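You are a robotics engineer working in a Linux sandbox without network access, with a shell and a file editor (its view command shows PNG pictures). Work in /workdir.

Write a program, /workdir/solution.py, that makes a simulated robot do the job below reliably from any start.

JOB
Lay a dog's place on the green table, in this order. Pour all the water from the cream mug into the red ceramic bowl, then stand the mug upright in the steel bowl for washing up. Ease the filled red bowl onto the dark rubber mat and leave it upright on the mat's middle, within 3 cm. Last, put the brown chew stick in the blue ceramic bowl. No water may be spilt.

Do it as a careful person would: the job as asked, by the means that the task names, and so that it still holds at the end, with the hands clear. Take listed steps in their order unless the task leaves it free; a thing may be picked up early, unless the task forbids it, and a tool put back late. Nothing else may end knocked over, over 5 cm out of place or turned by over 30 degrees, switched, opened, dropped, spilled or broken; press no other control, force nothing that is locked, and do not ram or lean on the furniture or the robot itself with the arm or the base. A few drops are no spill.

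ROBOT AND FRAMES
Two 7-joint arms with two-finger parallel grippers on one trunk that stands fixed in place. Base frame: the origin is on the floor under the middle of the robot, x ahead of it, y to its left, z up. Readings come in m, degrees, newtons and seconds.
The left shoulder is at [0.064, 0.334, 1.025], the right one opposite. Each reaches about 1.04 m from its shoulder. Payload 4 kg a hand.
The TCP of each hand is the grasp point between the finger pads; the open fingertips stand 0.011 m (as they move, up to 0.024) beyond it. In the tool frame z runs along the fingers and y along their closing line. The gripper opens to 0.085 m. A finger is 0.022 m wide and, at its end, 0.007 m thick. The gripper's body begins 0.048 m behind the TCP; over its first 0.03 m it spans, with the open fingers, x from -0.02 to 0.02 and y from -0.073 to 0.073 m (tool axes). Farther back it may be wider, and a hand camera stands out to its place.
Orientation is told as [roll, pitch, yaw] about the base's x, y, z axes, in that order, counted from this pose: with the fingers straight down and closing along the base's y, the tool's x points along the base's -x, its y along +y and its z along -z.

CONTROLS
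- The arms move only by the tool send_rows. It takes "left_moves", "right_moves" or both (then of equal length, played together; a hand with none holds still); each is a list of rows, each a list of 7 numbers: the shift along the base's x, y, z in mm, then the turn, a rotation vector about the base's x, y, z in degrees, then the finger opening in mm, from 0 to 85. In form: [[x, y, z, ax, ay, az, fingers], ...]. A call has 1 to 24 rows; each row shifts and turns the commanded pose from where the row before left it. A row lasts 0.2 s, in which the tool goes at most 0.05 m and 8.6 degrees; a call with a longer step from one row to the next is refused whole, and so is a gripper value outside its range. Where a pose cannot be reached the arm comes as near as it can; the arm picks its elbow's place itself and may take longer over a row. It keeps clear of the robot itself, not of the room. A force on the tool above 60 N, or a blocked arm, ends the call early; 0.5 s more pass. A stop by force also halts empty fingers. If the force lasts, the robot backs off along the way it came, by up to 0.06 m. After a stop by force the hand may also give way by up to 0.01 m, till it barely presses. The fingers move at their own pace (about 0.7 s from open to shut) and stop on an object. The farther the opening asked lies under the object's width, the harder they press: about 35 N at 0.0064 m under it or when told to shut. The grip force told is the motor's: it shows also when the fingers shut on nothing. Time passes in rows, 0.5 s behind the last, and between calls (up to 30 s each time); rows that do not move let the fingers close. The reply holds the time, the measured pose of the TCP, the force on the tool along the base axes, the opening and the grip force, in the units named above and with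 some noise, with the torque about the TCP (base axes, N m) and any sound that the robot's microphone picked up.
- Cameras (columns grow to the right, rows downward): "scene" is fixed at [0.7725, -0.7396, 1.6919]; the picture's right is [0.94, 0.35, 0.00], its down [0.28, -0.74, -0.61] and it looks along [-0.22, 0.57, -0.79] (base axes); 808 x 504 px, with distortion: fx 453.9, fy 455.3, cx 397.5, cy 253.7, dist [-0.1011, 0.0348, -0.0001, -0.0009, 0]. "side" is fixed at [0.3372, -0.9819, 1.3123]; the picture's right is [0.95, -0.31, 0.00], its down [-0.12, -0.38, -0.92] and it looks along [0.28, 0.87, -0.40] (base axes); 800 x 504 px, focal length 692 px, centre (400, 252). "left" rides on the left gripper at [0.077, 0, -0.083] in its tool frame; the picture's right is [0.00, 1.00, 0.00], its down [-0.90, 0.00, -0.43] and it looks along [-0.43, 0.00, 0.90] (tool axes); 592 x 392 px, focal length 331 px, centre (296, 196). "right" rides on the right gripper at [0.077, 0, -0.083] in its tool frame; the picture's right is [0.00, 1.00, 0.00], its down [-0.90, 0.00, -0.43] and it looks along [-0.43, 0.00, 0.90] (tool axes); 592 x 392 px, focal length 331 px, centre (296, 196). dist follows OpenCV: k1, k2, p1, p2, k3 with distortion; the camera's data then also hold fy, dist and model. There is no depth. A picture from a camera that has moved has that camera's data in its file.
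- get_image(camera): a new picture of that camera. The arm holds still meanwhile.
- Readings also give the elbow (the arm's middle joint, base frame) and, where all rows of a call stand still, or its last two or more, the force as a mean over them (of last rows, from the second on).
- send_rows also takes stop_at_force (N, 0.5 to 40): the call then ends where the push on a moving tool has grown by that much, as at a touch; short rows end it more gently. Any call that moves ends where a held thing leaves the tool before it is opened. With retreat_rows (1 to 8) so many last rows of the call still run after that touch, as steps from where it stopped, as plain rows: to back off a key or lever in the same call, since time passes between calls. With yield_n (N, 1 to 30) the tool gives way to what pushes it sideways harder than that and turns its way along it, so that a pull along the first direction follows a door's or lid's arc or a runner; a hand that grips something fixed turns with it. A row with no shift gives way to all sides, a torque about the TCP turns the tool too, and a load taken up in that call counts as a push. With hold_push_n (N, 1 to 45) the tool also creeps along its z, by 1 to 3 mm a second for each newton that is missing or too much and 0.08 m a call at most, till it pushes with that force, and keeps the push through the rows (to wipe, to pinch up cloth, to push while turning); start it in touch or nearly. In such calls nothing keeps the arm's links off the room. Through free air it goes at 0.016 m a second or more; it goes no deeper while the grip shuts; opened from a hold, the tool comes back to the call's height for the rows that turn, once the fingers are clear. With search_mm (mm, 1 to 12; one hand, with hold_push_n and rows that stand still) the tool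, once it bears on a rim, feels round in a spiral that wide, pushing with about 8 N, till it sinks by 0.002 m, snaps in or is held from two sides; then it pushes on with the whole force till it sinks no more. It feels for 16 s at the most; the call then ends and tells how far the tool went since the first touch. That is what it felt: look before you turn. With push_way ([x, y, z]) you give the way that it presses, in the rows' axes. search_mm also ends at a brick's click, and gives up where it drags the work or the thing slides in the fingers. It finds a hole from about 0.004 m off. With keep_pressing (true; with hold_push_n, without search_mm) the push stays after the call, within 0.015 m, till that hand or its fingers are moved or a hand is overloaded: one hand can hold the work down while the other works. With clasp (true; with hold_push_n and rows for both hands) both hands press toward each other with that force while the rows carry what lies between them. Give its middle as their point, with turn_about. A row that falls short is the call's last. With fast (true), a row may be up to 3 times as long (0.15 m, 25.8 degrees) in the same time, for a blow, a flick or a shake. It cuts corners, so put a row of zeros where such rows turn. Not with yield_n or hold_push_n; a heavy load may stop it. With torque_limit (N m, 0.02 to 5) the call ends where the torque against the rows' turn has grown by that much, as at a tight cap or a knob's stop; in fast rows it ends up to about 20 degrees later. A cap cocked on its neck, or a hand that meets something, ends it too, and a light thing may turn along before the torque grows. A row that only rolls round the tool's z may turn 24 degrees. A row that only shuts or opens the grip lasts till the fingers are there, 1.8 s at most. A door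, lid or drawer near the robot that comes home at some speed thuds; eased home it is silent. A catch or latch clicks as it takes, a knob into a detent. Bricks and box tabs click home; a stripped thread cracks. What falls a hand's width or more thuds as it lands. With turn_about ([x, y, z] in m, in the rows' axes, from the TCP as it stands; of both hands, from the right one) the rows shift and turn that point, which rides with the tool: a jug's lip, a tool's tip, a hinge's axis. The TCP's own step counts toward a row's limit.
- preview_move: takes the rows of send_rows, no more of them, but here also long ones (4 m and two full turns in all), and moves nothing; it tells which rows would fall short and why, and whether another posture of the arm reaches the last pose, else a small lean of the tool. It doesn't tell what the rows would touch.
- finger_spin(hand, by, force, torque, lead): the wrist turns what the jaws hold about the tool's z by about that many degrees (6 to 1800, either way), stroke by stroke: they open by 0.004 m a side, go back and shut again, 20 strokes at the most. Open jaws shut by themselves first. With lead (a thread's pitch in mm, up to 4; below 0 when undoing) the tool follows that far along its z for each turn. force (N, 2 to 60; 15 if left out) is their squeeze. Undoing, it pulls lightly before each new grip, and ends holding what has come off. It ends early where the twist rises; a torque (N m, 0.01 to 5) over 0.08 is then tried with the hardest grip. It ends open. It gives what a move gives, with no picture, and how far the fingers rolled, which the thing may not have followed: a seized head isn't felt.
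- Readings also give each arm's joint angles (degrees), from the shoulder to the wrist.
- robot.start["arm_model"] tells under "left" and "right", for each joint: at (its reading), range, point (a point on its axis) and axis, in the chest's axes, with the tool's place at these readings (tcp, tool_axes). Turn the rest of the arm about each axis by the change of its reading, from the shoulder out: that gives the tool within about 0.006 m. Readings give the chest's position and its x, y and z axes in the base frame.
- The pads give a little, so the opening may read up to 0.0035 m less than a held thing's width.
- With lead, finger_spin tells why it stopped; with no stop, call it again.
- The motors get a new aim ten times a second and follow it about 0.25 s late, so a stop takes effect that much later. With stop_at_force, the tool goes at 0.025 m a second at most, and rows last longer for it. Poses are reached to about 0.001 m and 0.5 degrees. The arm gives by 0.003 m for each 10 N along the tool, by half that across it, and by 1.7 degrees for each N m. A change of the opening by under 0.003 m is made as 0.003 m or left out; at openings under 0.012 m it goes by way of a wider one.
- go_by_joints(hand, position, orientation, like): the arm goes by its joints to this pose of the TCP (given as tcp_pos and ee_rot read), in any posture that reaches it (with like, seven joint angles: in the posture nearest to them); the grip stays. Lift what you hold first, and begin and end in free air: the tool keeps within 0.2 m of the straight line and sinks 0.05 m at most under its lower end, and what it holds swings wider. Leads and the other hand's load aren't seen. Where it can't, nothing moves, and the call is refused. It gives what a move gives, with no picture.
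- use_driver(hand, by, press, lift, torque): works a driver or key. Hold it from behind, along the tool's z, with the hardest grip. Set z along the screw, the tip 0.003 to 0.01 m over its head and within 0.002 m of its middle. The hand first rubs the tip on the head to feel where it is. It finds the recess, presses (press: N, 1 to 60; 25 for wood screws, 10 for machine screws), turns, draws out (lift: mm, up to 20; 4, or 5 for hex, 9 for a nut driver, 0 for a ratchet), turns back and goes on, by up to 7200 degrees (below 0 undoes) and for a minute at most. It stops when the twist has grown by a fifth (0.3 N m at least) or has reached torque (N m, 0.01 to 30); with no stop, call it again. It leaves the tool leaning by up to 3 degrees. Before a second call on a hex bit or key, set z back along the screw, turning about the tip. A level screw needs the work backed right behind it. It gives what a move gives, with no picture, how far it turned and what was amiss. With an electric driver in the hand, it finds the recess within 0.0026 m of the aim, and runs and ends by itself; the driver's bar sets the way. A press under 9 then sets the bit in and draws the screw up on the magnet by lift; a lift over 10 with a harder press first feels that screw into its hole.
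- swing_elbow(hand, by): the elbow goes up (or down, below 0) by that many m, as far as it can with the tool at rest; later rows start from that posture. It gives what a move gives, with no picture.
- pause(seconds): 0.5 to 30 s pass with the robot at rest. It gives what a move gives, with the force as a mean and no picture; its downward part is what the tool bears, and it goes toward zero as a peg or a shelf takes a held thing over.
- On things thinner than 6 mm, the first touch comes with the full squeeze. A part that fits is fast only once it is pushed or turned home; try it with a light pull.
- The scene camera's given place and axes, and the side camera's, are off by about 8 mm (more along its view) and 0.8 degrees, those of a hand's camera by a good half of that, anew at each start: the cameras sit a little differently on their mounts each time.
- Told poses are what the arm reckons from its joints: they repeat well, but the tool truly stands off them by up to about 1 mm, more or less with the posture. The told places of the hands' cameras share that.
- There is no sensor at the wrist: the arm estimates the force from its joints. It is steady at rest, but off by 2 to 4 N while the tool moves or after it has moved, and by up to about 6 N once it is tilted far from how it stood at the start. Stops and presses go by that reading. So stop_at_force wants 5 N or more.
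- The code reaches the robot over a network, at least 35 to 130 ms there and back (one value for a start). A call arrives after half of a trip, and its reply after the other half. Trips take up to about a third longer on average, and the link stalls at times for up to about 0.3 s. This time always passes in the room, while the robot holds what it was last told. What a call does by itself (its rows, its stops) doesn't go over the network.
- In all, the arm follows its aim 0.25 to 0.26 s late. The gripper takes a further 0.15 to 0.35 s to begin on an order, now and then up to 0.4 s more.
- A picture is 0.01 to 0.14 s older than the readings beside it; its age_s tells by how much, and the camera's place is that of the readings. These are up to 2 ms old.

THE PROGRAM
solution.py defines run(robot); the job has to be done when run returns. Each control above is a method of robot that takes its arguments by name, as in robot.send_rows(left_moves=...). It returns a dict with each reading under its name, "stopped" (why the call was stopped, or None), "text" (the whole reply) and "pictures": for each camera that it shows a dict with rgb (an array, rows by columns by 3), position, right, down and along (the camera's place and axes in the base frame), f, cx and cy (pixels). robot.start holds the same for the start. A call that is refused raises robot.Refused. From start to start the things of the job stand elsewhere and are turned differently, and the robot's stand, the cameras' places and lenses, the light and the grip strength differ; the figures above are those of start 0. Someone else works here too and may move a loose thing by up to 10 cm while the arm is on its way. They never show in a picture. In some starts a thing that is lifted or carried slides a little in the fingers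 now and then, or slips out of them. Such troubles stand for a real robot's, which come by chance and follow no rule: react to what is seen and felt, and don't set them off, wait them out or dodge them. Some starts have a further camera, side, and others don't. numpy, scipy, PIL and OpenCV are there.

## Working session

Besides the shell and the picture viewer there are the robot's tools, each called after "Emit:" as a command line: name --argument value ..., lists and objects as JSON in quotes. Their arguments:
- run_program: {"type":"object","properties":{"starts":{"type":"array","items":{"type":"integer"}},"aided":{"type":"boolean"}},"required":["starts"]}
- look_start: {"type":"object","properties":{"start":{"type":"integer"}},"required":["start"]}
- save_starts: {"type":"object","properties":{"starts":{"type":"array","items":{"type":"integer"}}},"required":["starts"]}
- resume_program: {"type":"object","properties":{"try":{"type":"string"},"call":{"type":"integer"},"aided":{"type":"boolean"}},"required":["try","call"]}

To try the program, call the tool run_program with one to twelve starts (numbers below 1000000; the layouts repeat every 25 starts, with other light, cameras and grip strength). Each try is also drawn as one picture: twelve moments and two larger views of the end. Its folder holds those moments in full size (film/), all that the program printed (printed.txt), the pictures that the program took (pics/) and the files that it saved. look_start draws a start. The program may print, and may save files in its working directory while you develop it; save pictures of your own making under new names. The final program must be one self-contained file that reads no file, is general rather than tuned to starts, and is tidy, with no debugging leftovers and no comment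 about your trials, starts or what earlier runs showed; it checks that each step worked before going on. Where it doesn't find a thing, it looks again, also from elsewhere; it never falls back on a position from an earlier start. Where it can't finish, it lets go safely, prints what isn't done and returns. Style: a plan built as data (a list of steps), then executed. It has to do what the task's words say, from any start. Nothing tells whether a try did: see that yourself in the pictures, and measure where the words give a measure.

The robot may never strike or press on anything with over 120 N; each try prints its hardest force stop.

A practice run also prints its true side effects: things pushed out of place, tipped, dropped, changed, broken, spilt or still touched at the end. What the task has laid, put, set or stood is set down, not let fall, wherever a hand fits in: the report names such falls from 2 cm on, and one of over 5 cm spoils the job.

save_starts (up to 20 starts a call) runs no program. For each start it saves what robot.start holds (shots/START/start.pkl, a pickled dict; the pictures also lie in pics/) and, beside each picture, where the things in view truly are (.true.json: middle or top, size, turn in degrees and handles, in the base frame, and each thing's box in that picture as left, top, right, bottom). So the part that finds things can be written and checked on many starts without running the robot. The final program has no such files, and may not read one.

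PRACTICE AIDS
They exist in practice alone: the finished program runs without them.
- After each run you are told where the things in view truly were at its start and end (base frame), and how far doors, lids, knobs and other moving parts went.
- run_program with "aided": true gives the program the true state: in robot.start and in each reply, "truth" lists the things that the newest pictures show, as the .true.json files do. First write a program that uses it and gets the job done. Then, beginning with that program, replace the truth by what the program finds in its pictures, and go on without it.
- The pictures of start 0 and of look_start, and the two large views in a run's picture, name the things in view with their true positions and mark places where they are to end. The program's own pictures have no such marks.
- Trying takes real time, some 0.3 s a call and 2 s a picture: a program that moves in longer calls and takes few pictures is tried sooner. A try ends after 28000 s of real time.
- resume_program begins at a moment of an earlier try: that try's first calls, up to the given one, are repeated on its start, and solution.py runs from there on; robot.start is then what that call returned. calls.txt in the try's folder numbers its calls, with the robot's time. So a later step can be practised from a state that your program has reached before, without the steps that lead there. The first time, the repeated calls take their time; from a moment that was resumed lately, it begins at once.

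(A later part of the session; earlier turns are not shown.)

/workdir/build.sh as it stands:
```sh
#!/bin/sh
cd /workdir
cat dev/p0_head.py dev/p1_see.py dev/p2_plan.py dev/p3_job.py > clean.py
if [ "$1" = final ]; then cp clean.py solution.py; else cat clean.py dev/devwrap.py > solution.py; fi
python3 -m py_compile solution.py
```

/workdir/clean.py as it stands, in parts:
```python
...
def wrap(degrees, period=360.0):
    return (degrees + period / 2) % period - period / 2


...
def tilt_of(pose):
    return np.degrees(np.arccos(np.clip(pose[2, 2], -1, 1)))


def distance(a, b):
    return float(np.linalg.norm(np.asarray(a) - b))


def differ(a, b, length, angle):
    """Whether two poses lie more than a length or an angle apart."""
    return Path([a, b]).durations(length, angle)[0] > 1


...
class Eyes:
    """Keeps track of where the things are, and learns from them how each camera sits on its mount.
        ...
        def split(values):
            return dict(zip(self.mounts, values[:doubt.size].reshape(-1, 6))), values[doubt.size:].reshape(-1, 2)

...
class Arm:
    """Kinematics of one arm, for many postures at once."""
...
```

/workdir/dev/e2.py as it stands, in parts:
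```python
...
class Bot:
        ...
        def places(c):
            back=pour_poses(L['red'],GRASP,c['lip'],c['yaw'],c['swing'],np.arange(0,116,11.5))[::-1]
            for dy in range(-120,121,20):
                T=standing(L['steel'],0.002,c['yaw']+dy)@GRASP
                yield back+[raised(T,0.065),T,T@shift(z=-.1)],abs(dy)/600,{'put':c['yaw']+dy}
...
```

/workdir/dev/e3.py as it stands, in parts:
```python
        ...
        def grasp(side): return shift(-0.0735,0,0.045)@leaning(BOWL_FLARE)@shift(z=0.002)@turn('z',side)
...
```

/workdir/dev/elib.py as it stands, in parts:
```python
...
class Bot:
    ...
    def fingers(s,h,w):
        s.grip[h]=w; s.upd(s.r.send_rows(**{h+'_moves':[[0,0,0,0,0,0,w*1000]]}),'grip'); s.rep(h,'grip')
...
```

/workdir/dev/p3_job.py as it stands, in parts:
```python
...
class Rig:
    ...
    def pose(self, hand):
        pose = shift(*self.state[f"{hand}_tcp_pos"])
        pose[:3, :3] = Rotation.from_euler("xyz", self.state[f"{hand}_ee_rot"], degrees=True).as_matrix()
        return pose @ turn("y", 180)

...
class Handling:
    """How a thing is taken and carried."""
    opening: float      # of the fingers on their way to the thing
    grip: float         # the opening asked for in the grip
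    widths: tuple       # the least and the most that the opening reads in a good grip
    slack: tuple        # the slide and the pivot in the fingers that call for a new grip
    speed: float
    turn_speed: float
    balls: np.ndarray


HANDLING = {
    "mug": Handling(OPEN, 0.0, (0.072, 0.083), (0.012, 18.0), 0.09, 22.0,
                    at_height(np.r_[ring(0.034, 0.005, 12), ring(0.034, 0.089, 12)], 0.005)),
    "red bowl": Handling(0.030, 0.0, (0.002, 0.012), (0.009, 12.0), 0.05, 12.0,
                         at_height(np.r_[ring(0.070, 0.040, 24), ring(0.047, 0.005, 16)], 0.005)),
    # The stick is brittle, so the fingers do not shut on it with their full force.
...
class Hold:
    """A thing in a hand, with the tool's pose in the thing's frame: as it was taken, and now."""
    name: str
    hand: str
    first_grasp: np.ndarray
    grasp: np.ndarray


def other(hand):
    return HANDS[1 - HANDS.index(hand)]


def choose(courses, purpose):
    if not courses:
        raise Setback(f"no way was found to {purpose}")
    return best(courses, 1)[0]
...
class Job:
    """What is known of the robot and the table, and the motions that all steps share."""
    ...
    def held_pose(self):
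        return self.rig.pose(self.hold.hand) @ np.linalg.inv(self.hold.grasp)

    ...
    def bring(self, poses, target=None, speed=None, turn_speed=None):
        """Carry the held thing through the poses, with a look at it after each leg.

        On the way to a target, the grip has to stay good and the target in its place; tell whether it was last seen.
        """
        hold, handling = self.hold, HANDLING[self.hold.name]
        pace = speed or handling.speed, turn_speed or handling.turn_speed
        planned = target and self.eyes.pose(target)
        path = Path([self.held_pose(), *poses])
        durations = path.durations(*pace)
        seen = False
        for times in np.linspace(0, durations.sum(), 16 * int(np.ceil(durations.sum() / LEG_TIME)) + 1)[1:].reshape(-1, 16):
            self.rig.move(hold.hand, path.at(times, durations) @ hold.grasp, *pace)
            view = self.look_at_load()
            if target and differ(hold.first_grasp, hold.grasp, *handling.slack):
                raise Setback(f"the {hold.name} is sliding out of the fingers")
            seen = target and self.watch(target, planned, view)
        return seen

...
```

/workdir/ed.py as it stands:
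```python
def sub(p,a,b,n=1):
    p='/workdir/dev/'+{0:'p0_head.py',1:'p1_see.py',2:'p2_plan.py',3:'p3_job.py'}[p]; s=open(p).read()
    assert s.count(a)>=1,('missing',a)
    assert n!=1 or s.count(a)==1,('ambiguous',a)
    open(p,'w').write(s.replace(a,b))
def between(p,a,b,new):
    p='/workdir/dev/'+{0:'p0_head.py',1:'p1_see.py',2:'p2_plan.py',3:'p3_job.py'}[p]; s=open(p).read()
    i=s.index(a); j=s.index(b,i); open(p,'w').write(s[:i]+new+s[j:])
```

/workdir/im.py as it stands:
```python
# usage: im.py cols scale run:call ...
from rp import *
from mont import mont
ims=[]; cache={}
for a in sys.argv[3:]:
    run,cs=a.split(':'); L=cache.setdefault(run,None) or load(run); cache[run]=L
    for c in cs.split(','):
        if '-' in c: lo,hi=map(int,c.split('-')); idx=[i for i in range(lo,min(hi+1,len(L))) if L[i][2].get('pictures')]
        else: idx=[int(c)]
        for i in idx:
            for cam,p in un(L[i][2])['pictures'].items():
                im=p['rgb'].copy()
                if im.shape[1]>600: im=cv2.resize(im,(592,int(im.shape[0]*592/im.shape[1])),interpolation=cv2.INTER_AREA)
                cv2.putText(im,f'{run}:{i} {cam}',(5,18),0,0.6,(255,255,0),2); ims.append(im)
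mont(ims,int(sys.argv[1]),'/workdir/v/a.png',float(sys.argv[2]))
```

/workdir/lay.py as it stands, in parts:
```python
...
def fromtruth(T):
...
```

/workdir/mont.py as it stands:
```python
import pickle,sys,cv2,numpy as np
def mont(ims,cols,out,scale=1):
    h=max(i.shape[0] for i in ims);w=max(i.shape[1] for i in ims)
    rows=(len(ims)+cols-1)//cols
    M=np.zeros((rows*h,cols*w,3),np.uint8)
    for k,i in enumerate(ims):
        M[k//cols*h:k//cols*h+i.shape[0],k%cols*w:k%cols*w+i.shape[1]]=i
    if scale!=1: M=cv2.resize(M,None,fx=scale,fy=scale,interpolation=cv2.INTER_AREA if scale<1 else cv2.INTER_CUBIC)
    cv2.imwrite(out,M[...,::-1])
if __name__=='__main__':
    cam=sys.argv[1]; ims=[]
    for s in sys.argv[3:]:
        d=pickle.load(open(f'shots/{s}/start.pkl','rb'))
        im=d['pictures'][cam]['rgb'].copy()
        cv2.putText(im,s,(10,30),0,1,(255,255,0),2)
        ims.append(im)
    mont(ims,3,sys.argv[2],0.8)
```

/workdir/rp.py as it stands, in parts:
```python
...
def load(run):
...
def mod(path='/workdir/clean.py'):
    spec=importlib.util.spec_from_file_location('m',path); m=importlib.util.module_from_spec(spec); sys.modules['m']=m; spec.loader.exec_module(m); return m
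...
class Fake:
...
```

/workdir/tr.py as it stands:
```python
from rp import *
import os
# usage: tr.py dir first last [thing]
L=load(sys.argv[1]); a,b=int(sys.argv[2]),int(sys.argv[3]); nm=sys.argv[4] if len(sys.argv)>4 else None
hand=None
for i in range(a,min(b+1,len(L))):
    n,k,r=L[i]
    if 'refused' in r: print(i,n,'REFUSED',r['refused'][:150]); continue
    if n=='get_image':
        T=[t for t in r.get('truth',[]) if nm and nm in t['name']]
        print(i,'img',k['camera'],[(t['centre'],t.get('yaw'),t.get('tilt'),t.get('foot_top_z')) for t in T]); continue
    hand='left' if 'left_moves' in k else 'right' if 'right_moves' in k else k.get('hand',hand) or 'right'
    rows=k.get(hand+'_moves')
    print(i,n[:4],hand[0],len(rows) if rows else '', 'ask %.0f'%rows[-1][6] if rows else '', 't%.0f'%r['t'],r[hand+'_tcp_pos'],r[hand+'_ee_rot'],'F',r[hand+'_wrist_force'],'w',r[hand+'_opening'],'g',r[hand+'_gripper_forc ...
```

```bash
cd /workdir && cat lay.py && cat > ev2.py <<'E'
from rp import *
import traceback
def run(tag, what='sh'):
    L=load(tag); m=mod(); F=Fake(L)
    def truth():
        T={}
        for n,k,r in L[:F.i+1]:
            if r.get('pictures') and r.get('truth'): T.update(fromtruth(r['truth']))
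        return T
    def raw(name):
        r=L[F.i][2]; key={'mug':'mug','stick':'stick','red bowl':'bowl'}[name]
        return [t for t in r.get('truth',[]) if key in t['name']]
    osv=m.Eyes.survey
    def sv(self,views):
        miss=osv(self,views); T=truth()
        if 's' in what: print(F.i,'SURVEY',' '.join('%s %s'%(n[:5],np.round((p[:2]-T[n][:2])*1000,1).tolist()+([round(m.wrap(p[2]-T[n][2],360 if n=='mug' else 180))] if 'bowl' not in n else [])) for n,p in self.places.items() if n in T),miss)
        return miss
    m.Eyes.survey=sv
    ol=m.Job.look_at_load
    def lal(job):
        g0=job.hold.grasp; v=ol(job); name=job.hold.name
        if 'h' in what:
            c={'mug':[0.0185,0,0.047],'stick':[0,0,0.008],'red bowl':[0,0,0.0225]}[name]
            est=(job.held_pose()@[*c,1])[:3]; first=(job.rig.pose(job.hold.hand)@np.linalg.inv(job.hold.first_grasp)@[*c,1])[:3]
            R=raw(name)
            if R:
                t=min(R,key=lambda t:np.linalg.norm(est-t['centre']))
                print('  ',F.i,name,'est',np.round((est-t['centre'])*1000,1),'first',np.round((first-t['centre'])*1000,1),'tilt %.1f true %s'%(m.tilt_of(job.held_pose()),t.get('tilt')),'*' if job.hold.grasp is not g0 else '')
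        return v
    m.Job.look_at_load=lal
    m.print=lambda *a: None
    try: m.run(F)
    except End as e: print(e)
    except Exception: traceback.print_exc(limit=-2)
if __name__=='__main__':
    for tag in sys.argv[2:]:
        print('==',tag); run(tag,sys.argv[1])
E
python3 ev2.py sh 14_5 14_3 | grep -v "mug est.*true [0-9][0-9]"; python3 ev2.py s 14_0 14_7
```

```text
import json,glob,numpy as np
def layout(s):
    th={}
    for f in sorted(glob.glob(f'/workdir/shots/{s%25}/pics/*.true.json')):
        for t in json.load(open(f))['things']: th[(t['name'],tuple(t['centre']))]=t
    return fromtruth(list(th.values()))
def fromtruth(T):
    o={}
    for t in T:
        c=np.array(t['centre'][:2]); y=t.get('yaw',0)
        if t['name']=='mug': o['mug']=np.r_[c-0.019*np.array([np.cos(np.radians(y)),np.sin(np.radians(y))]),y]
        if t['name']=='counter mat': o['mat']=np.r_[c,y]
        if t['name']=='chew stick': o['stick']=np.r_[c,y]
        if t['name']=='dog bowl' and t['size'][0]>0.155: o['steel bowl']=np.r_[c,0]
        if t['name']=='coat mask pail handle': o['pail']=np.r_[t['pivot'][:2],0]
    B=sorted([t for t in T if t['name']=='dog bowl' and t['size'][0]<0.155],key=lambda t:t['centre'][0])
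    if len(B)==2: o['red bowl']=np.r_[B[0]['centre'][:2],0]; o['blue bowl']=np.r_[B[1]['centre'][:2],0]
    return o
== 14_5
14 SURVEY steel [-0.1, -0.2] blue  [-0.4, 0.3] mat [0.1, 0.4, 0] red b [0.1, 0.4] mug [-1.3, -1.4, -2] stick [0.4, -0.7, 0] []
   28 mug est [-2.7  0.5  0.4] first [-2.7  0.5  0.4] tilt 0.0 true 0 
   30 mug est [-2.8 -0.1 -0.3] first [-2.8 -0.1 -0.3] tilt 0.0 true 0 
   32 mug est [-2.5 -1.1 -0.3] first [-2.5 -1.1 -0.3] tilt 0.5 true 1 
   53 mug est [-5.4 -2.8  0.5] first [-5.4 -2.8  0.5] tilt 0.5 true 3 
   54 mug est [-5.4 -2.8  0.5] first [-5.4 -2.8  0.5] tilt 0.5 true 3 
   56 mug est [-5.  -3.2  0. ] first [-5.  -3.2  0. ] tilt 0.1 true 2 
   58 mug est [-5.1 -2.5  0.5] first [-5.1 -2.5  0.5] tilt 0.1 true 2 
77 SURVEY steel [0.5, -0.7] blue  [-0.2, -0.4] mat [0.2, 0.5, 0] red b [0.1, -0.0] mug [-0.2, 0.5, -5] stick [0.4, -1.3, 0] []
   92 red bowl est [ 2.3 -5.  -0.4] first [ 2.3 -5.  -0.4] tilt 0.3 true 0 
   94 red bowl est [ 2.2 -5.4  0.5] first [ 2.2 -5.4  0.5] tilt 0.1 true 0 
   97 red bowl est [-0.5 -2.4  1.6] first [ 0.9 -5.9  6.2] tilt 0.6 true 1 *
116 SURVEY steel [0.4, -0.8] blue  [-0.4, -0.3] mat [0.2, 0.3, 0] red b [0.4, 0.1] mug [-0.4, 0.6, -5] stick [0.4, -1.2, 0] []
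   131 stick est [-0.9  0.1  0.7] first [-0.9  0.1  0.7] tilt 0.1 true 0 
   133 stick est [-1.  -0.7  2.2] first [-1.  -0.7  2.2] tilt 0.1 true 0 
   135 stick est [-1.8 -0.   1.3] first [-1.8 -0.   1.3] tilt 0.1 true 0 
155 SURVEY steel [0.5, -0.8] blue  [-1.0, -0.3] mat [0.3, 0.4, 0] red b [0.5, 0.3] mug [-0.4, 0.6, -5] stick [1.8, -1.3, 0] []
== 14_3
14 SURVEY steel [-2.3, -0.6] blue  [-3.6, 1.5] mat [-1.2, 0.5, 0] red b [-1.6, 1.9] mug [-0.8, 3.6, -3] stick [-3.0, 0.9, 1] []
   28 mug est [-0.2  0.4 -0.5] first [-0.2  0.4 -0.5] tilt 0.1 true 0 
   30 mug est [0.2 0.5 0.3] first [0.2 0.5 0.3] tilt 0.1 true 0 
   32 mug est [-0.1  0.6 -0.3] first [-0.1  0.6 -0.3] tilt 0.1 true 0 
   53 mug est [ 0.3 -0.5  2.6] first [-0.8  0.4  0.4] tilt 0.2 true 1 
   54 mug est [ 0.3 -0.5  2.6] first [-0.8  0.4  0.4] tilt 0.2 true 1 
   56 mug est [ 0.8 -0.4  2.1] first [-0.4  0.4 -0.1] tilt 0.3 true 1 
   58 mug est [ 0.3 -0.2  2.1] first [-0.9  0.6 -0.1] tilt 0.3 true 1 
77 SURVEY steel [-0.5, -0.5] blue  [-1.6, 0.2] mat [-1.2, 1.1, 0] red b [-0.9, 0.6] mug [-0.2, 1.9, -1] stick [-1.1, -1.0, 0] []
   92 red bowl est [-2.5 -1.1  1.2] first [ 4.6 -0.2 -0.3] tilt 1.7 true 1 *
   94 red bowl est [-2.9 -0.3  1.1] first [ 4.1  0.5 -0.5] tilt 0.5 true 1 
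   98 red bowl est [-2.6 -0.8  1.6] first [ 4.4  0.1 -0.2] tilt 0.2 true 1 
116 SURVEY steel [-0.1, -0.9] blue  [-1.6, -0.3] mat [-0.8, 0.8, 0] red b [-0.4, 0.2] mug [0.0, 1.3, -1] stick [-1.5, -1.5, 0] []
   131 stick est [-1.4  0.4 -0.4] first [-1.4  0.4 -0.4] tilt 0.1 true 8 
   133 stick est [-0.7  0.8 -0.2] first [-0.7  0.8 -0.2] tilt 0.0 true 8 
   135 stick est [-0.5  0.7 -0.5] first [-0.5  0.7 -0.5] tilt 0.0 true 8 
154 SURVEY steel [-0.0, -0.4] blue  [-1.1, 0.1] mat [-0.7, 1.0, 0] red b [-0.4, 0.4] mug [0.2, 1.8, -1] stick [-0.3, -1.0, 0] []
== 14_0
14 SURVEY steel [0.9, -0.8] blue  [-0.6, -0.0] mat [0.5, 0.3, 0] red b [0.4, 0.4] mug [0.1, -1.5, 0] stick [0.6, 0.3, 1] []
78 SURVEY steel [0.4, -1.1] blue  [-0.6, -0.5] mat [0.3, 0.2, 0] red b [0.2, 0.4] mug [1.6, 1.1, -1] stick [0.3, 0.5, 1] []
116 SURVEY steel [0.3, -1.0] blue  [-0.5, -0.4] mat [0.3, 0.1, 0] red b [1.7, -0.8] mug [1.5, 1.3, -1] stick [0.9, 0.3, 1] []
154 SURVEY steel [1.0, -1.3] blue  [-0.4, -1.2] mat [0.8, 0.2, 0] red b [1.9, -0.6] mug [2.3, 0.9, -1] stick [1.4, -1.8, -1] []
== 14_7
14 SURVEY steel [-0.2, -1.0] blue  [-1.8, -1.2] mat [-0.8, 0.7, 0] red b [-1.1, -0.2] mug [-1.5, -1.0, 0] stick [-2.3, -2.2, 0] []
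78 SURVEY steel [0.1, -0.9] blue  [-1.2, -1.4] mat [-0.8, 0.7, 0] red b [-1.0, -0.4] mug [0.5, 1.7, 1] stick [-1.2, -2.8, 0] []
116 SURVEY steel [0.0, -1.1] blue  [-1.3, -1.7] mat [-0.6, 0.4, 0] red b [0.5, 0.2] mug [0.4, 1.5, 1] stick [-1.1, -3.0, 0] []
139 SURVEY steel [-0.1, -1.0] blue  [-1.4, -1.4] mat [-0.8, 0.5, 0] red b [0.5, 0.3] mug [0.3, 1.5, 1] stick [-1.4, -2.2, 0] []
177 SURVEY steel [-0.2, -0.6] blue  [-1.5, -0.9] mat [-0.7, 0.6, 0] red b [0.4, 0.5] mug [0.0, 1.9, 1] stick [1.5, -2.9, -1] []
```

```bash
cd /workdir && python3 - <<'E'
from ed import *
sub(3,'''    first_grasp: np.ndarray
    grasp: np.ndarray

''','''    first_grasp: np.ndarray
    grasp: np.ndarray

    @property
    def spoilt(self):
        """Whether the thing has slid or tipped too far in the fingers. A turn about its own axis does no harm."""
        slide, tilt = HANDLING[self.name].slack
        before, now = ((np.hypot(*grasp[:2, 3]), grasp[2, 3]) for grasp in (self.first_grasp, self.grasp))
        return distance(before, now) > slide or tilt_of(self.first_grasp @ np.linalg.inv(self.grasp)) > tilt

''')
sub(3,'if target and differ(hold.first_grasp, hold.grasp, *handling.slack):','if target and hold.spoilt:')
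sub(3,'# the slide and the pivot in the fingers that call for a new grip','# the slide and the tilt in the fingers that call for a new grip')
E
./build.sh
```

```text
(no output)
```

Emit:
run_program --starts '[1,2,8,9,10,11]' --aided true

```text
start 1: the program ran to its end; ended at 341 s after 158 calls; force stops 0; side effects: none; picture: runs/015_start1/film.png
truly, at the start (base frame, m): mug middle [0.406, -0.036, 0.847], turned -85.0 degrees; dog bowl middle [0.589, -0.088, 0.822], turned -56.0 degrees; dog bowl middle [0.705, 0.19, 0.824], turned 180.0 degrees; counter mat middle [0.485, 0.17, 0.801], turned -90.0 degrees; chew stick middle [0.832, -0.172, 0.807], turned 65.0 degrees; dog bowl middle [0.822, -0.014, 0.822], turned 96.0 degrees; coat mask pail handle middle [0.554, 0.365, 0.937], turned to 42.3 degrees (shut -100.0, open 100.0)
truly, at the end (base frame, m): mug middle [0.709, 0.178, 0.851], turned -76.0 degrees; dog bowl middle [0.487, 0.169, 0.824], turned -51.0 degrees; dog bowl middle [0.705, 0.19, 0.824], turned 180.0 degrees; counter mat middle [0.485, 0.17, 0.801], turned -90.0 degrees; chew stick middle [0.822, -0.015, 0.824], turned 67.0 degrees; dog bowl middle [0.822, -0.014, 0.822], turned 96.0 degrees; coat mask pail handle middle [0.554, 0.365, 0.937], turned to 42.3 degrees (shut -100.0, open 100.0); bath front flap middle [0.378, -0.541, 0.801], turned to -0.0 degrees (shut 0.0, open 88.0)
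truly, parts that move: coat mask pail handle turns from -100 (shut) to 100 (open) degrees: 42.3 at the start, 42.3 to 42.3 on the way, 42.3 at the end; bath front flap turns from 0 (shut) to 88 (open) degrees: -0 at the start, -0 to -0 on the way, -0 at the end; coat balm pail handle turns from -100 (shut) to 100 (open) degrees: 100 at the start, 100 to 100 on the way, 100 at the end
[0] look  [14] pour  [48]   slide mug 5.5 mm 0.9 deg
[52]   slide mug 4.4 mm 0.1 deg
[55] stand [67] look  [81] ease  [96]   slide red bowl 7.8 mm 1.0 deg
[105] look  [120] put t [143] look  [158] the d real 556 s, cpu 24 s, 301 MB

start 2: the program ran to its end; ended at 304 s after 159 calls; force stops 0; side effects: none; picture: runs/015_start2/film.png
truly, at the start (base frame, m): mug middle [0.349, -0.208, 0.847], turned -180.0 degrees; dog bowl middle [0.535, -0.174, 0.822], turned 80.0 degrees; dog bowl middle [0.64, 0.14, 0.824], turned 180.0 degrees; counter mat middle [0.403, 0.086, 0.801], turned -95.0 degrees; chew stick middle [0.799, -0.218, 0.807], turned 36.0 degrees; dog bowl middle [0.71, -0.03, 0.822], turned 180.0 degrees; coat mask pail handle middle [0.489, 0.315, 0.937], turned to 42.3 degrees (shut -100.0, open 100.0); coat mask pail middle [0.475, 0.35, 0.856], turned -158.0 degrees; folding grooming table middle [0.558, 0.14, 0.4], turned 180.0 degrees; coat balm pail handle middle [0.781, 0.304, 0.904], turned to 100.0 degrees (shut -100.0, open 100.0)
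truly, at the end (base frame, m): mug middle [0.633, 0.128, 0.851], turned -120.0 degrees; dog bowl middle [0.403, 0.088, 0.824], turned 105.0 degrees; dog bowl middle [0.64, 0.14, 0.824], turned 180.0 degrees; counter mat middle [0.403, 0.086, 0.801], turned -95.0 degrees; chew stick middle [0.709, -0.029, 0.825], turned 37.0 degrees; dog bowl middle [0.71, -0.03, 0.822], turned 180.0 degrees; coat mask pail handle middle [0.489, 0.315, 0.937], turned to 42.3 degrees (shut -100.0, open 100.0); bath front flap middle [0.428, -0.591, 0.801], turned to -0.0 degrees (shut 0.0, open 88.0); shampoo bottle middle [0.09, -0.675, 0.876], turned 180.0 degrees
truly, parts that move: coat mask pail handle turns from -100 (shut) to 100 (open) degrees: 42.3 at the start, 42.3 to 42.3 on the way, 42.3 at the end; coat balm pail handle turns from -100 (shut) to 100 (open) degrees: 100 at the start, 100 to 100 on the way, 100 at the end; bath front flap turns from 0 (shut) to 88 (open) degrees: -0 at the start, -0 to -0 on the way, -0 at the end
[0] look  [14] pour  [52]   slide mug 4.0 mm 0.3 deg
[55] stand [67] look  [81] ease  [96]   slide red bowl 8.0 mm 1.6 deg
[105] look  [120] put t [144] look  [159] the d real 505 s, cpu 23 s, 294 MB

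start 8: the program ran to its end; ended at 321 s after 161 calls; force stops 0; side effects: none; picture: runs/015_start8/film.png
truly, at the start (base frame, m): mug middle [0.381, -0.231, 0.847], turned -135.0 degrees; dog bowl middle [0.542, -0.11, 0.822], turned 180.0 degrees; dog bowl middle [0.652, 0.14, 0.824], turned 180.0 degrees; counter mat middle [0.432, 0.12, 0.801], turned -90.0 degrees; chew stick middle [0.684, -0.217, 0.807], turned 126.0 degrees; dog bowl middle [0.773, -0.028, 0.822], turned 90.0 degrees; coat mask pail handle middle [0.501, 0.315, 0.937], turned to 42.3 degrees (shut -100.0, open 100.0)
truly, at the end (base frame, m): mug middle [0.662, 0.14, 0.851], turned -15.0 degrees; dog bowl middle [0.432, 0.123, 0.824], turned -175.0 degrees; dog bowl middle [0.652, 0.14, 0.824], turned 180.0 degrees; counter mat middle [0.432, 0.12, 0.801], turned -90.0 degrees; chew stick middle [0.772, -0.029, 0.825], turned 141.0 degrees; dog bowl middle [0.773, -0.028, 0.822], turned 90.0 degrees; coat mask pail handle middle [0.501, 0.315, 0.937], turned to 42.3 degrees (shut -100.0, open 100.0); bath front flap middle [0.378, -0.591, 0.801], turned to -0.0 degrees (shut 0.0, open 88.0)
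truly, parts that move: coat mask pail handle turns from -100 (shut) to 100 (open) degrees: 42.3 at the start, 42.3 to 42.3 on the way, 42.3 at the end; bath front flap turns from 0 (shut) to 88 (open) degrees: -0 at the start, -0 to -0 on the way, -0 at the end; coat balm pail handle turns from -100 (shut) to 100 (open) degrees: 100 at the start, 100 to 100 on the way, 100 at the end
[0] look  [14] pour  [47]   slide mug 3.2 mm 0.9 deg
[54]   slide mug 4.4 mm 0.0 deg
[57] stand [69] look  [83] ease  [98]   slide red bowl 4.8 mm 0.7 deg
[107] look  [122] put t [146] look  [161] the d real 587 s, cpu 24 s, 295 MB

start 9: the program ran to its end; ended at 460 s after 227 calls; force stops 0; side effects: none; picture: runs/015_start9/film.png
truly, at the start (base frame, m): mug middle [0.458, -0.093, 0.847], turned 148.0 degrees; dog bowl middle [0.62, -0.061, 0.822], turned 180.0 degrees; dog bowl middle [0.73, 0.189, 0.824], turned 180.0 degrees; counter mat middle [0.51, 0.169, 0.801], turned -90.0 degrees; chew stick middle [0.819, -0.149, 0.807], turned 16.0 degrees; dog bowl middle [0.8, 0.019, 0.822], turned 180.0 degrees; coat mask pail handle middle [0.579, 0.364, 0.937], turned to 42.3 degrees (shut -100.0, open 100.0); coat mask pail middle [0.565, 0.399, 0.856], turned -158.0 degrees
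truly, at the end (base frame, m): mug middle [0.726, 0.195, 0.851], turned 134.0 degrees; dog bowl middle [0.507, 0.169, 0.824], turned 177.0 degrees; dog bowl middle [0.73, 0.189, 0.824], turned 180.0 degrees; counter mat middle [0.51, 0.169, 0.801], turned -90.0 degrees; chew stick middle [0.8, 0.019, 0.824], turned 16.0 degrees; dog bowl middle [0.8, 0.019, 0.822], turned 180.0 degrees; bath front flap middle [0.328, -0.591, 0.801], turned to -0.0 degrees (shut 0.0, open 88.0); coat mask pail handle middle [0.579, 0.364, 0.937], turned to 42.3 degrees (shut -100.0, open 100.0)
truly, parts that move: coat mask pail handle turns from -100 (shut) to 100 (open) degrees: 42.3 at the start, 42.3 to 42.3 on the way, 42.3 at the end; bath front flap turns from 0 (shut) to 88 (open) degrees: -0 at the start, -0 to -0 on the way, -0 at the end; coat balm pail handle turns from -100 (shut) to 100 (open) degrees: 100 at the start, 100 to 100 on the way, 100 at the end
[0] look  [14] pour  [29]   stop: stopped in row 6 (left hand): the held thing left the tool; the commanded pose is now the measured one
[29]   setback: stopped in row 6 (left hand): the held thing left the tool; the commanded pose is now the measured one
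[29] look  [45] pour  [83]   slide mug 3.9 mm 0.9 deg
[84] stand [95] look  [109] ease  [132]   setback: no camera shows the mat under the red bowl
[132] look  [152] ease  [174] look  [189] put t [212] look  [227] the d real 766 s, cpu 38 s, 290 MB

start 10: the program ran to its end; ended at 318 s after 155 calls; force stops 0; side effects: none; picture: runs/015_start10/film.png
truly, at the start (base frame, m): mug middle [0.459, -0.113, 0.847], turned -177.0 degrees; dog bowl middle [0.636, -0.037, 0.822], turned 169.0 degrees; dog bowl middle [0.73, 0.203, 0.824], turned 180.0 degrees; counter mat middle [0.51, 0.183, 0.801], turned -90.0 degrees; chew stick middle [0.83, -0.135, 0.807], turned 112.0 degrees; dog bowl middle [0.862, 0.022, 0.822], turned 91.0 degrees; coat mask pail handle middle [0.579, 0.378, 0.937], turned to 42.3 degrees (shut -100.0, open 100.0); coat mask pail middle [0.565, 0.413, 0.856], turned -158.0 degrees
truly, at the end (base frame, m): mug middle [0.728, 0.204, 0.851], turned -170.0 degrees; dog bowl middle [0.511, 0.187, 0.824], turned 169.0 degrees; dog bowl middle [0.73, 0.203, 0.824], turned -180.0 degrees; counter mat middle [0.51, 0.183, 0.801], turned -90.0 degrees; chew stick middle [0.863, 0.025, 0.824], turned 157.0 degrees; dog bowl middle [0.861, 0.022, 0.822], turned 91.0 degrees; coat mask pail handle middle [0.579, 0.378, 0.937], turned to 42.3 degrees (shut -100.0, open 100.0); bath front flap middle [0.328, -0.591, 0.801], turned to -0.0 degrees (shut 0.0, open 88.0)
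truly, parts that move: coat mask pail handle turns from -100 (shut) to 100 (open) degrees: 42.3 at the start, 42.3 to 42.3 on the way, 42.3 at the end; bath front flap turns from 0 (shut) to 88 (open) degrees: -0 at the start, -0 to -0 on the way, -0 at the end; coat balm pail handle turns from -100 (shut) to 100 (open) degrees: 100 at the start, 100 to 100 on the way, 100 at the end
[0] look  [14] pour  [42]   slide mug 3.4 mm 1.0 deg
[50]   slide mug 4.9 mm 0.4 deg
[53] stand [62] look  [76] ease  [92]   slide red bowl 4.0 mm 1.2 deg
[101] look  [116] put t [140] look  [155] the d real 566 s, cpu 26 s, 291 MB

start 11: the program ran to its end; ended at 318 s after 167 calls; force stops 0; side effects: none; picture: runs/015_start11/film.png
truly, at the start (base frame, m): mug middle [0.426, -0.039, 0.847], turned 0.0 degrees; dog bowl middle [0.597, -0.163, 0.822], turned -84.0 degrees; dog bowl middle [0.73, 0.16, 0.824], turned 180.0 degrees; counter mat middle [0.51, 0.14, 0.801], turned -90.0 degrees; chew stick middle [0.752, -0.194, 0.807], turned -115.0 degrees; dog bowl middle [0.779, -0.018, 0.822], turned -174.0 degrees; coat mask pail handle middle [0.579, 0.335, 0.937], turned to 42.3 degrees (shut -100.0, open 100.0)
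truly, at the end (base frame, m): mug middle [0.745, 0.159, 0.851], turned -1.0 degrees; dog bowl middle [0.512, 0.14, 0.824], turned -87.0 degrees; dog bowl middle [0.73, 0.16, 0.824], turned 180.0 degrees; counter mat middle [0.51, 0.14, 0.801], turned -90.0 degrees; chew stick middle [0.78, -0.017, 0.824], turned -145.0 degrees; dog bowl middle [0.78, -0.018, 0.822], turned -174.0 degrees; bath front flap middle [0.328, -0.641, 0.801], turned to -0.0 degrees (shut 0.0, open 88.0); coat mask pail handle middle [0.579, 0.335, 0.937], turned to 42.3 degrees (shut -100.0, open 100.0)
truly, parts that move: coat mask pail handle turns from -100 (shut) to 100 (open) degrees: 42.3 at the start, 42.3 to 42.3 on the way, 42.3 at the end; bath front flap turns from 0 (shut) to 88 (open) degrees: -0 at the start, -0 to -0 on the way, -0 at the end; coat balm pail handle turns from -100 (shut) to 100 (open) degrees: 100 at the start, 100 to 100 on the way, 100 at the end
[0] look  [14] pour  [28]   slide mug 1.0 mm 3.3 deg
[58] stand [69] look  [83] ease  [98]   slide red bowl 4.7 mm 0.5 deg
[113] look  [128] put t [152] look  [167] the d real 558 s, cpu 24 s, 294 MB
```

```bash
cd /workdir && python3 tr.py 15_9 22 47 mug | cut -c1-200; python3 tr.py 15_9 120 174 | cut -c1-150; python3 im.py 4 0.66 15_9:25,28,125-134
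```

```text
22 send l 6 ask 85 t64 [0.4592, -0.0985, 0.8874] [-0.1, 44.8, 167.8] F [-0.9, 1.2, -0.5] w 0.0853 g 0.1 
23 img left [([0.458, -0.093, 0.847], 148.0, 0, [0.799, 0.894])]
24 send l 6 ask 85 t66 [0.4727, -0.103, 0.8731] [0.0, 44.8, 167.9] F [-0.8, 1.3, -1.0] w 0.0853 g 0.0 
25 img left [([0.458, -0.093, 0.847], 148.0, 0, [0.799, 0.894])]
26 send l 1 ask 0 t68 [0.4726, -0.1029, 0.8732] [0.0, 44.8, 167.8] F [-0.8, 1.4, -0.9] w 0.0784 g 41.3 
27 send l 8 ask 0 t70 [0.4726, -0.1032, 0.8852] [0.0, 44.8, 167.8] F [0.0, 1.7, -6.0] w 0.0784 g 41.7 
28 img left [([0.458, -0.093, 0.859], 148.0, 0, [0.811, 0.906])]
29 send l 6 ask 0 t72 [0.4725, -0.1037, 0.9366] [0.3, 44.9, 168.3] F [0.4, 0.8, -1.5] w 0.062 g 1.3 stopped in row 6 (left hand): 
30 send l 1 ask 85 t73 [0.4724, -0.1037, 0.9366] [0.3, 44.9, 168.4] F [0.8, 0.5, -1.4] w 0.0853 g 0.1 
31 send l 12 ask 85 t76 [0.4026, -0.0896, 1.0078] [0.3, 44.9, 168.3] F [0.8, 1.1, -1.7] w 0.0853 g 0.0 
32 send l 6 ask 85 t78 [0.403, -0.0891, 1.0901] [0.3, 44.9, 168.4] F [1.0, 0.1, -0.8] w 0.0853 g 0.1 
33 go_b l   t85 [0.2998, 0.5198, 1.2202] [-0.3, 10.1, -179.7] F [-0.6, 0.0, 0.2] w 0.0853 g 0.1 
34 img scene [([0.473, -0.09, 0.847], 139.0, 0, [0.799, 0.895])]
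35 img side [([0.473, -0.09, 0.847], 139.0, 0, [0.799, 0.895])]
36 go_b r   t91 [0.5956, -0.0506, 1.19] [-0.1, 24.9, 154.9] F [-2.0, -1.5, 0.6] w 0.0853 g 0.1 
37 img right [([0.473, -0.09, 0.847], 139.0, 0, [0.799, 0.895])]
38 go_b r   t95 [0.6144, 0.025, 1.1899] [0.1, 25.1, -135.1] F [-0.1, -0.6, 1.7] w 0.0853 g 0.0 
39 img right [([0.473, -0.09, 0.847], 139.0, 0, [0.799, 0.895])]
40 go_b r   t98 [0.2998, -0.5194, 1.2202] [-0.2, 10.2, 179.9] F [1.6, -0.7, 1.2] w 0.0853 g 0.1 
41 go_b l   t103 [0.615, 0.2346, 1.1894] [-0.1, 25.1, -155.2] F [-0.6, -0.2, -0.2] w 0.0853 g 0.1 
42 img left [([0.473, -0.09, 0.847], 139.0, 0, [0.799, 0.895])]
43 go_b l   t108 [0.6153, 0.1055, 1.1899] [-0.1, 25.0, 135.1] F [-0.1, 1.1, -1.3] w 0.0853 g 0.0 
44 img left [([0.473, -0.09, 0.847], 139.0, 0, [0.799, 0.895])]
45 go_b l   t110 [0.3008, 0.5191, 1.2197] [0.0, 9.8, 180.0] F [-0.4, 0.7, -0.8] w 0.0853 g 0.1 
46 go_b l   t122 [0.4195, -0.0776, 1.16] [0.0, 44.9, 159.0] F [-0.1, 1.7, -1.0] w 0.0853 g 0.1 
47 send l 9 ask 85 t124 [0.4194, -0.0776, 0.9433] [0.0, 44.8, 159.0] F [-0.5, 1.8, -1.1] w 0.0853 g 0.0 
120 send l 6 ask 30 t258 [0.5516, -0.0367, 0.8456] [16.4, 0.1, -109.9] F [-0.9, -0.6, -1.1] w 0.0304 g 0.1 
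121 img left []
122 send l 1 ask 0 t259 [0.552, -0.0366, 0.8461] [16.3, 0.0, -109.8] F [1.0, -0.2, -0.6] w 0.0032 g 38.0 
123 send l 8 ask 0 t262 [0.5509, -0.0367, 0.8574] [16.6, 0.0, -110.0] F [-0.4, 0.7, -6.3] w 0.0032 g 38.5 
124 img left []
125 send l 16 ask 0 t265 [0.496, 0.0789, 0.8586] [16.1, 0.0, -110.0] F [-1.0, -0.8, -5.4] w 0.0032 g 37.8 
126 img left []
127 img scene []
128 img side []
129 send l 16 ask 0 t270 [0.4415, 0.1934, 0.8586] [16.1, 0.1, -110.0] F [0.3, 0.3, -5.5] w 0.0032 g 37.5 
130 img left []
131 img scene []
132 img side []
133 send l 4 ask 0 t272 [0.4412, 0.1933, 0.8577] [16.6, -0.3, -110.0] F [-0.9, 0.1, -5.9] w 0.0032 g 37.6 
134 img left []
135 send l 13 ask 0 t275 [0.4409, 0.1931, 0.8475] [16.7, 0.0, -110.0] F [0.3, 0.5, -2.2] w 0.0032 g 37.1 stopped in row 11 (left hand):
136 send l 1 ask 30 t276 [0.4419, 0.1928, 0.8477] [16.4, 0.0, -110.1] F [-0.9, 0.5, -0.8] w 0.03 g 0.0 
137 send l 12 ask 30 t279 [0.4155, 0.2026, 0.9438] [16.4, 0.1, -110.0] F [0.6, 0.3, -0.4] w 0.03 g 0.1 
138 send l 8 ask 30 t281 [0.4157, 0.2032, 1.0899] [16.4, 0.2, -110.0] F [-0.7, 0.4, -0.9] w 0.03 g 0.0 
139 go_b l   t290 [0.2993, 0.5196, 1.22] [0.2, 10.1, 179.8] F [-0.9, -0.1, -0.7] w 0.03 g 0.0 
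140 send l 1 ask 85 t292 [0.2997, 0.5195, 1.2202] [0.2, 10.1, 179.8] F [-1.2, 0.3, -0.9] w 0.0853 g 0.1 
141 img scene []
142 img side []
143 go_b r   t298 [0.592, -0.0451, 1.1901] [0.4, 24.9, 155.1] F [-1.6, -1.8, 1.1] w 0.0853 g 0.1 
144 img right []
145 go_b r   t302 [0.6102, 0.0304, 1.1895] [0.1, 24.9, -135.0] F [-0.7, -0.4, 0.2] w 0.0853 g 0.1 
146 img right []
147 go_b r   t305 [0.2993, -0.5199, 1.2204] [-0.1, 10.1, -180.0] F [-1.0, -0.4, 0.2] w 0.0853 g 0.2 
148 go_b l   t310 [0.6104, 0.2397, 1.1901] [-0.3, 25.0, -155.3] F [0.3, 0.3, 0.1] w 0.0853 g 0.1 
149 img left []
150 go_b l   t314 [0.6102, 0.1103, 1.1897] [-0.2, 25.0, 135.0] F [-1.3, 0.7, -1.4] w 0.0853 g 0.0 
151 img left []
152 go_b l   t317 [0.3009, 0.5195, 1.2193] [0.0, 10.2, 180.0] F [-0.9, 0.4, -1.1] w 0.0853 g 0.0 
153 go_b l   t325 [0.4882, 0.0633, 1.0899] [-16.3, -0.1, 169.9] F [0.2, 1.3, -0.3] w 0.0853 g 0.1 
154 send l 7 ask 85 t327 [0.4882, 0.0637, 0.9439] [-16.9, 0.2, 169.5] F [-0.8, -0.4, -0.5] w 0.0853 g 0.0 
155 send l 1 ask 30 t328 [0.4882, 0.0637, 0.944] [-16.9, 0.2, 169.5] F [-0.7, -0.4, -0.4] w 0.0296 g 0.1 
156 img left []
157 send l 8 ask 30 t331 [0.49, 0.073, 0.9099] [-16.4, 0.1, 170.0] F [-0.6, -0.6, 0.7] w 0.0296 g 0.0 
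158 img left []
159 send l 7 ask 30 t334 [0.492, 0.0804, 0.8866] [-16.4, -0.3, 169.8] F [-1.0, 0.2, 0.7] w 0.0296 g 0.1 
160 img left []
161 send l 6 ask 30 t336 [0.4925, 0.0851, 0.8673] [-16.4, 0.1, 169.8] F [-2.1, 1.0, 0.8] w 0.0296 g 0.1 
162 img left []
163 send l 6 ask 30 t338 [0.4947, 0.0911, 0.8476] [-16.4, 0.1, 169.8] F [-0.7, 0.1, -0.5] w 0.0296 g 0.1 
164 img left []
165 send l 1 ask 0 t340 [0.4949, 0.0918, 0.8483] [-16.3, 0.1, 169.7] F [0.6, 2.6, 0.1] w 0.0052 g 40.7 
166 send l 8 ask 0 t342 [0.4943, 0.0904, 0.8598] [-16.7, -0.2, 169.8] F [0.6, 0.0, -5.9] w 0.0052 g 40.1 
167 img left []
168 send l 4 ask 0 t343 [0.4955, 0.0949, 0.8586] [-16.6, 0.4, 169.8] F [-1.6, -0.4, -5.3] w 0.0052 g 40.1 
169 img left []
170 send l 4 ask 0 t345 [0.4964, 0.0981, 0.8585] [-15.9, -0.1, 169.8] F [-1.2, -0.8, -5.0] w 0.0052 g 40.5 
171 img left []
172 send l 12 ask 0 t348 [0.4961, 0.0971, 0.8485] [-16.6, 0.0, 169.8] F [-0.4, -0.3, -3.4] w 0.0052 g 40.2 stopped in row 12 (left hand):
173 send l 1 ask 30 t350 [0.4963, 0.0981, 0.8484] [-16.4, 0.0, 169.8] F [-0.4, -0.7, -0.9] w 0.03 g 0.1 
174 send l 12 ask 30 t352 [0.4911, 0.0701, 0.9449] [-16.4, 0.1, 169.8] F [-0.7, -0.5, -0.4] w 0.03 g 0.0 
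```

View /workdir/v/a.png

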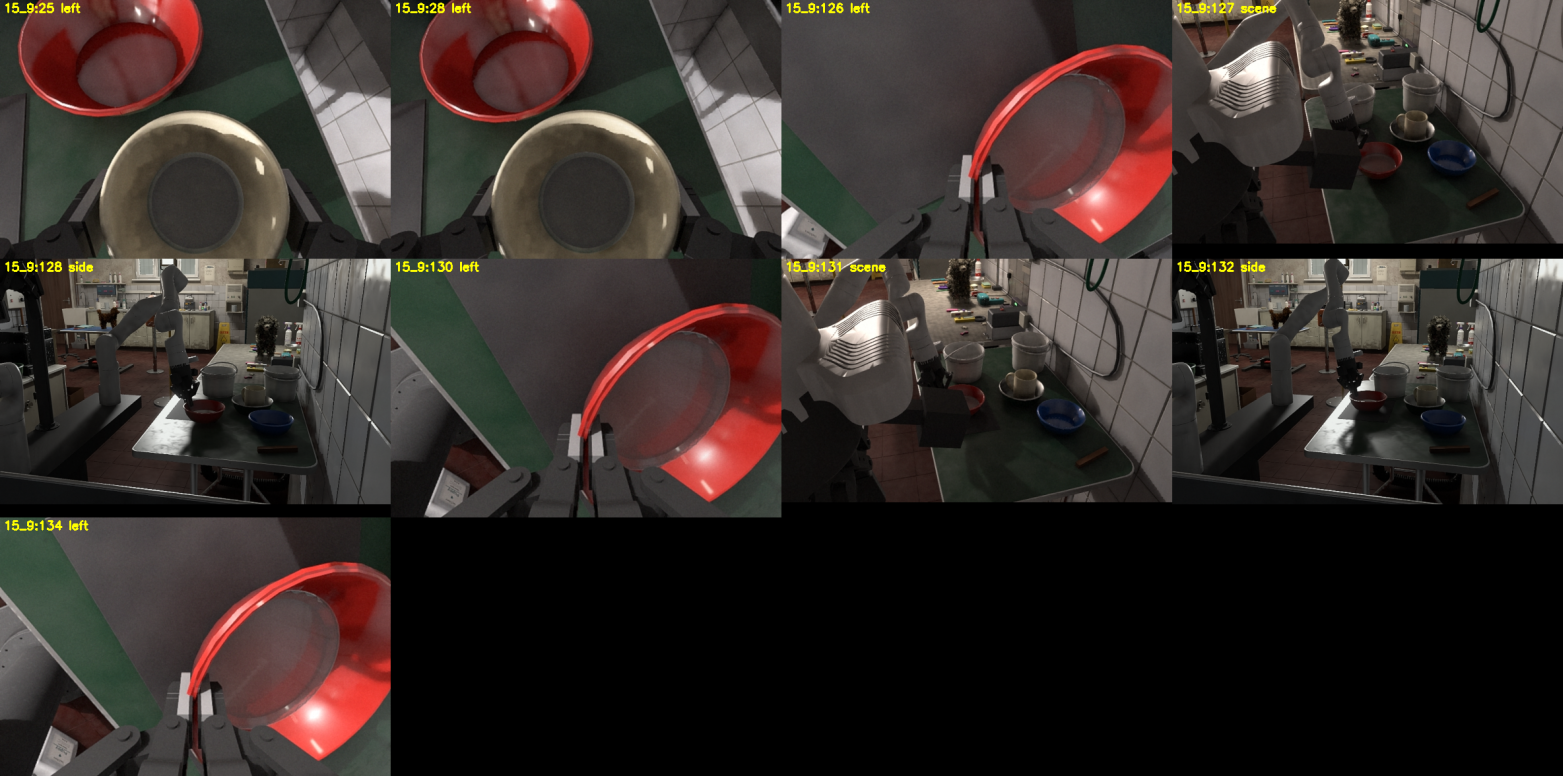

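```bash
cd /workdir && python3 - <<'E'
import pickle,glob,numpy as np
from rp import mod
m=mod()
for d in sorted(glob.glob('shots/*'),key=lambda s:int(s.split('/')[1])):
    st=pickle.load(open(d+'/start.pkl','rb'))
    out=[]
    for c in ('scene','side'):
        if c in st['pictures']: out.append('%s %s'%(c,np.round(st['pictures'][c]['position'],2)))
    print(d,*out, 'sh',np.round(m.Arm(st,'left').shoulder,2),np.round(m.Arm(st,'right').shoulder,2))
E
```

```text
shots/0 scene [ 0.77 -0.74  1.69] side [ 0.34 -0.98  1.31] sh [0.06 0.33 1.02] [ 0.06 -0.33  1.02]
shots/1 scene [ 0.88 -0.34  1.7 ] side [ 0.06 -0.65  1.23] sh [0.06 0.33 1.02] [ 0.06 -0.33  1.02]
shots/2 scene [0.9  0.37 1.69] side [ 0.88 -0.8   1.17] sh [0.06 0.33 1.02] [ 0.07 -0.33  1.02]
shots/3 scene [ 0.6  -0.72  1.59] side [-0.07 -1.07  1.31] sh [0.06 0.34 1.02] [ 0.06 -0.33  1.02]
shots/4 scene [0.82 0.64 1.5 ] side [ 0.17 -0.67  1.26] sh [0.06 0.34 1.02] [ 0.06 -0.33  1.02]
shots/5 scene [0.69 0.76 1.58] side [0.2  0.91 1.21] sh [0.06 0.33 1.02] [ 0.06 -0.33  1.02]
shots/6 scene [ 0.59 -0.6   1.66] side [ 0.68 -0.91  1.15] sh [0.06 0.33 1.02] [ 0.06 -0.33  1.02]
shots/7 scene [0.78 0.4  1.7 ] side [ 0.16 -0.83  1.17] sh [0.06 0.33 1.02] [ 0.06 -0.33  1.02]
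shots/8 scene [0.84 0.95 1.62] side [ 0.72 -0.79  1.31] sh [0.06 0.33 1.02] [ 0.06 -0.33  1.02]
shots/9 scene [ 0.35 -0.65  1.44] side [ 0.76 -1.1   1.26] sh [0.06 0.34 1.02] [ 0.06 -0.34  1.02]
shots/10 scene [ 0.81 -0.47  1.64] side [ 0.42 -0.76  1.23] sh [0.06 0.34 1.02] [ 0.06 -0.33  1.02]
shots/11 scene [0.64 0.99 1.67] side [ 0.76 -0.74  1.31] sh [0.06 0.33 1.02] [ 0.06 -0.33  1.02]
shots/12 scene [0.71 0.63 1.55] side [ 0.78 -1.07  1.35] sh [0.06 0.33 1.02] [ 0.06 -0.34  1.02]
shots/13 scene [ 0.59 -0.8   1.43] side [0.24 0.73 1.13] sh [0.06 0.34 1.02] [ 0.06 -0.33  1.02]
shots/14 scene [0.72 0.64 1.69] side [ 0.62 -0.63  1.32] sh [0.06 0.33 1.02] [ 0.06 -0.33  1.02]
shots/15 scene [ 0.83 -0.57  1.65] side [ 0.17 -0.82  1.21] sh [0.06 0.34 1.02] [ 0.06 -0.33  1.02]
shots/16 scene [ 0.53 -0.58  1.57] side [0.9  0.74 1.25] sh [0.06 0.33 1.02] [ 0.06 -0.33  1.02]
shots/17 scene [0.69 0.55 1.68] side [ 0.8  -0.78  1.2 ] sh [0.06 0.34 1.02] [ 0.06 -0.33  1.02]
shots/18 scene [0.72 0.63 1.43] side [ 0.07 -0.76  1.16] sh [0.06 0.34 1.02] [ 0.06 -0.33  1.02]
shots/19 scene [0.92 0.72 1.44] side [ 0.8  -0.8   1.13] sh [0.06 0.33 1.02] [ 0.06 -0.33  1.02]
```

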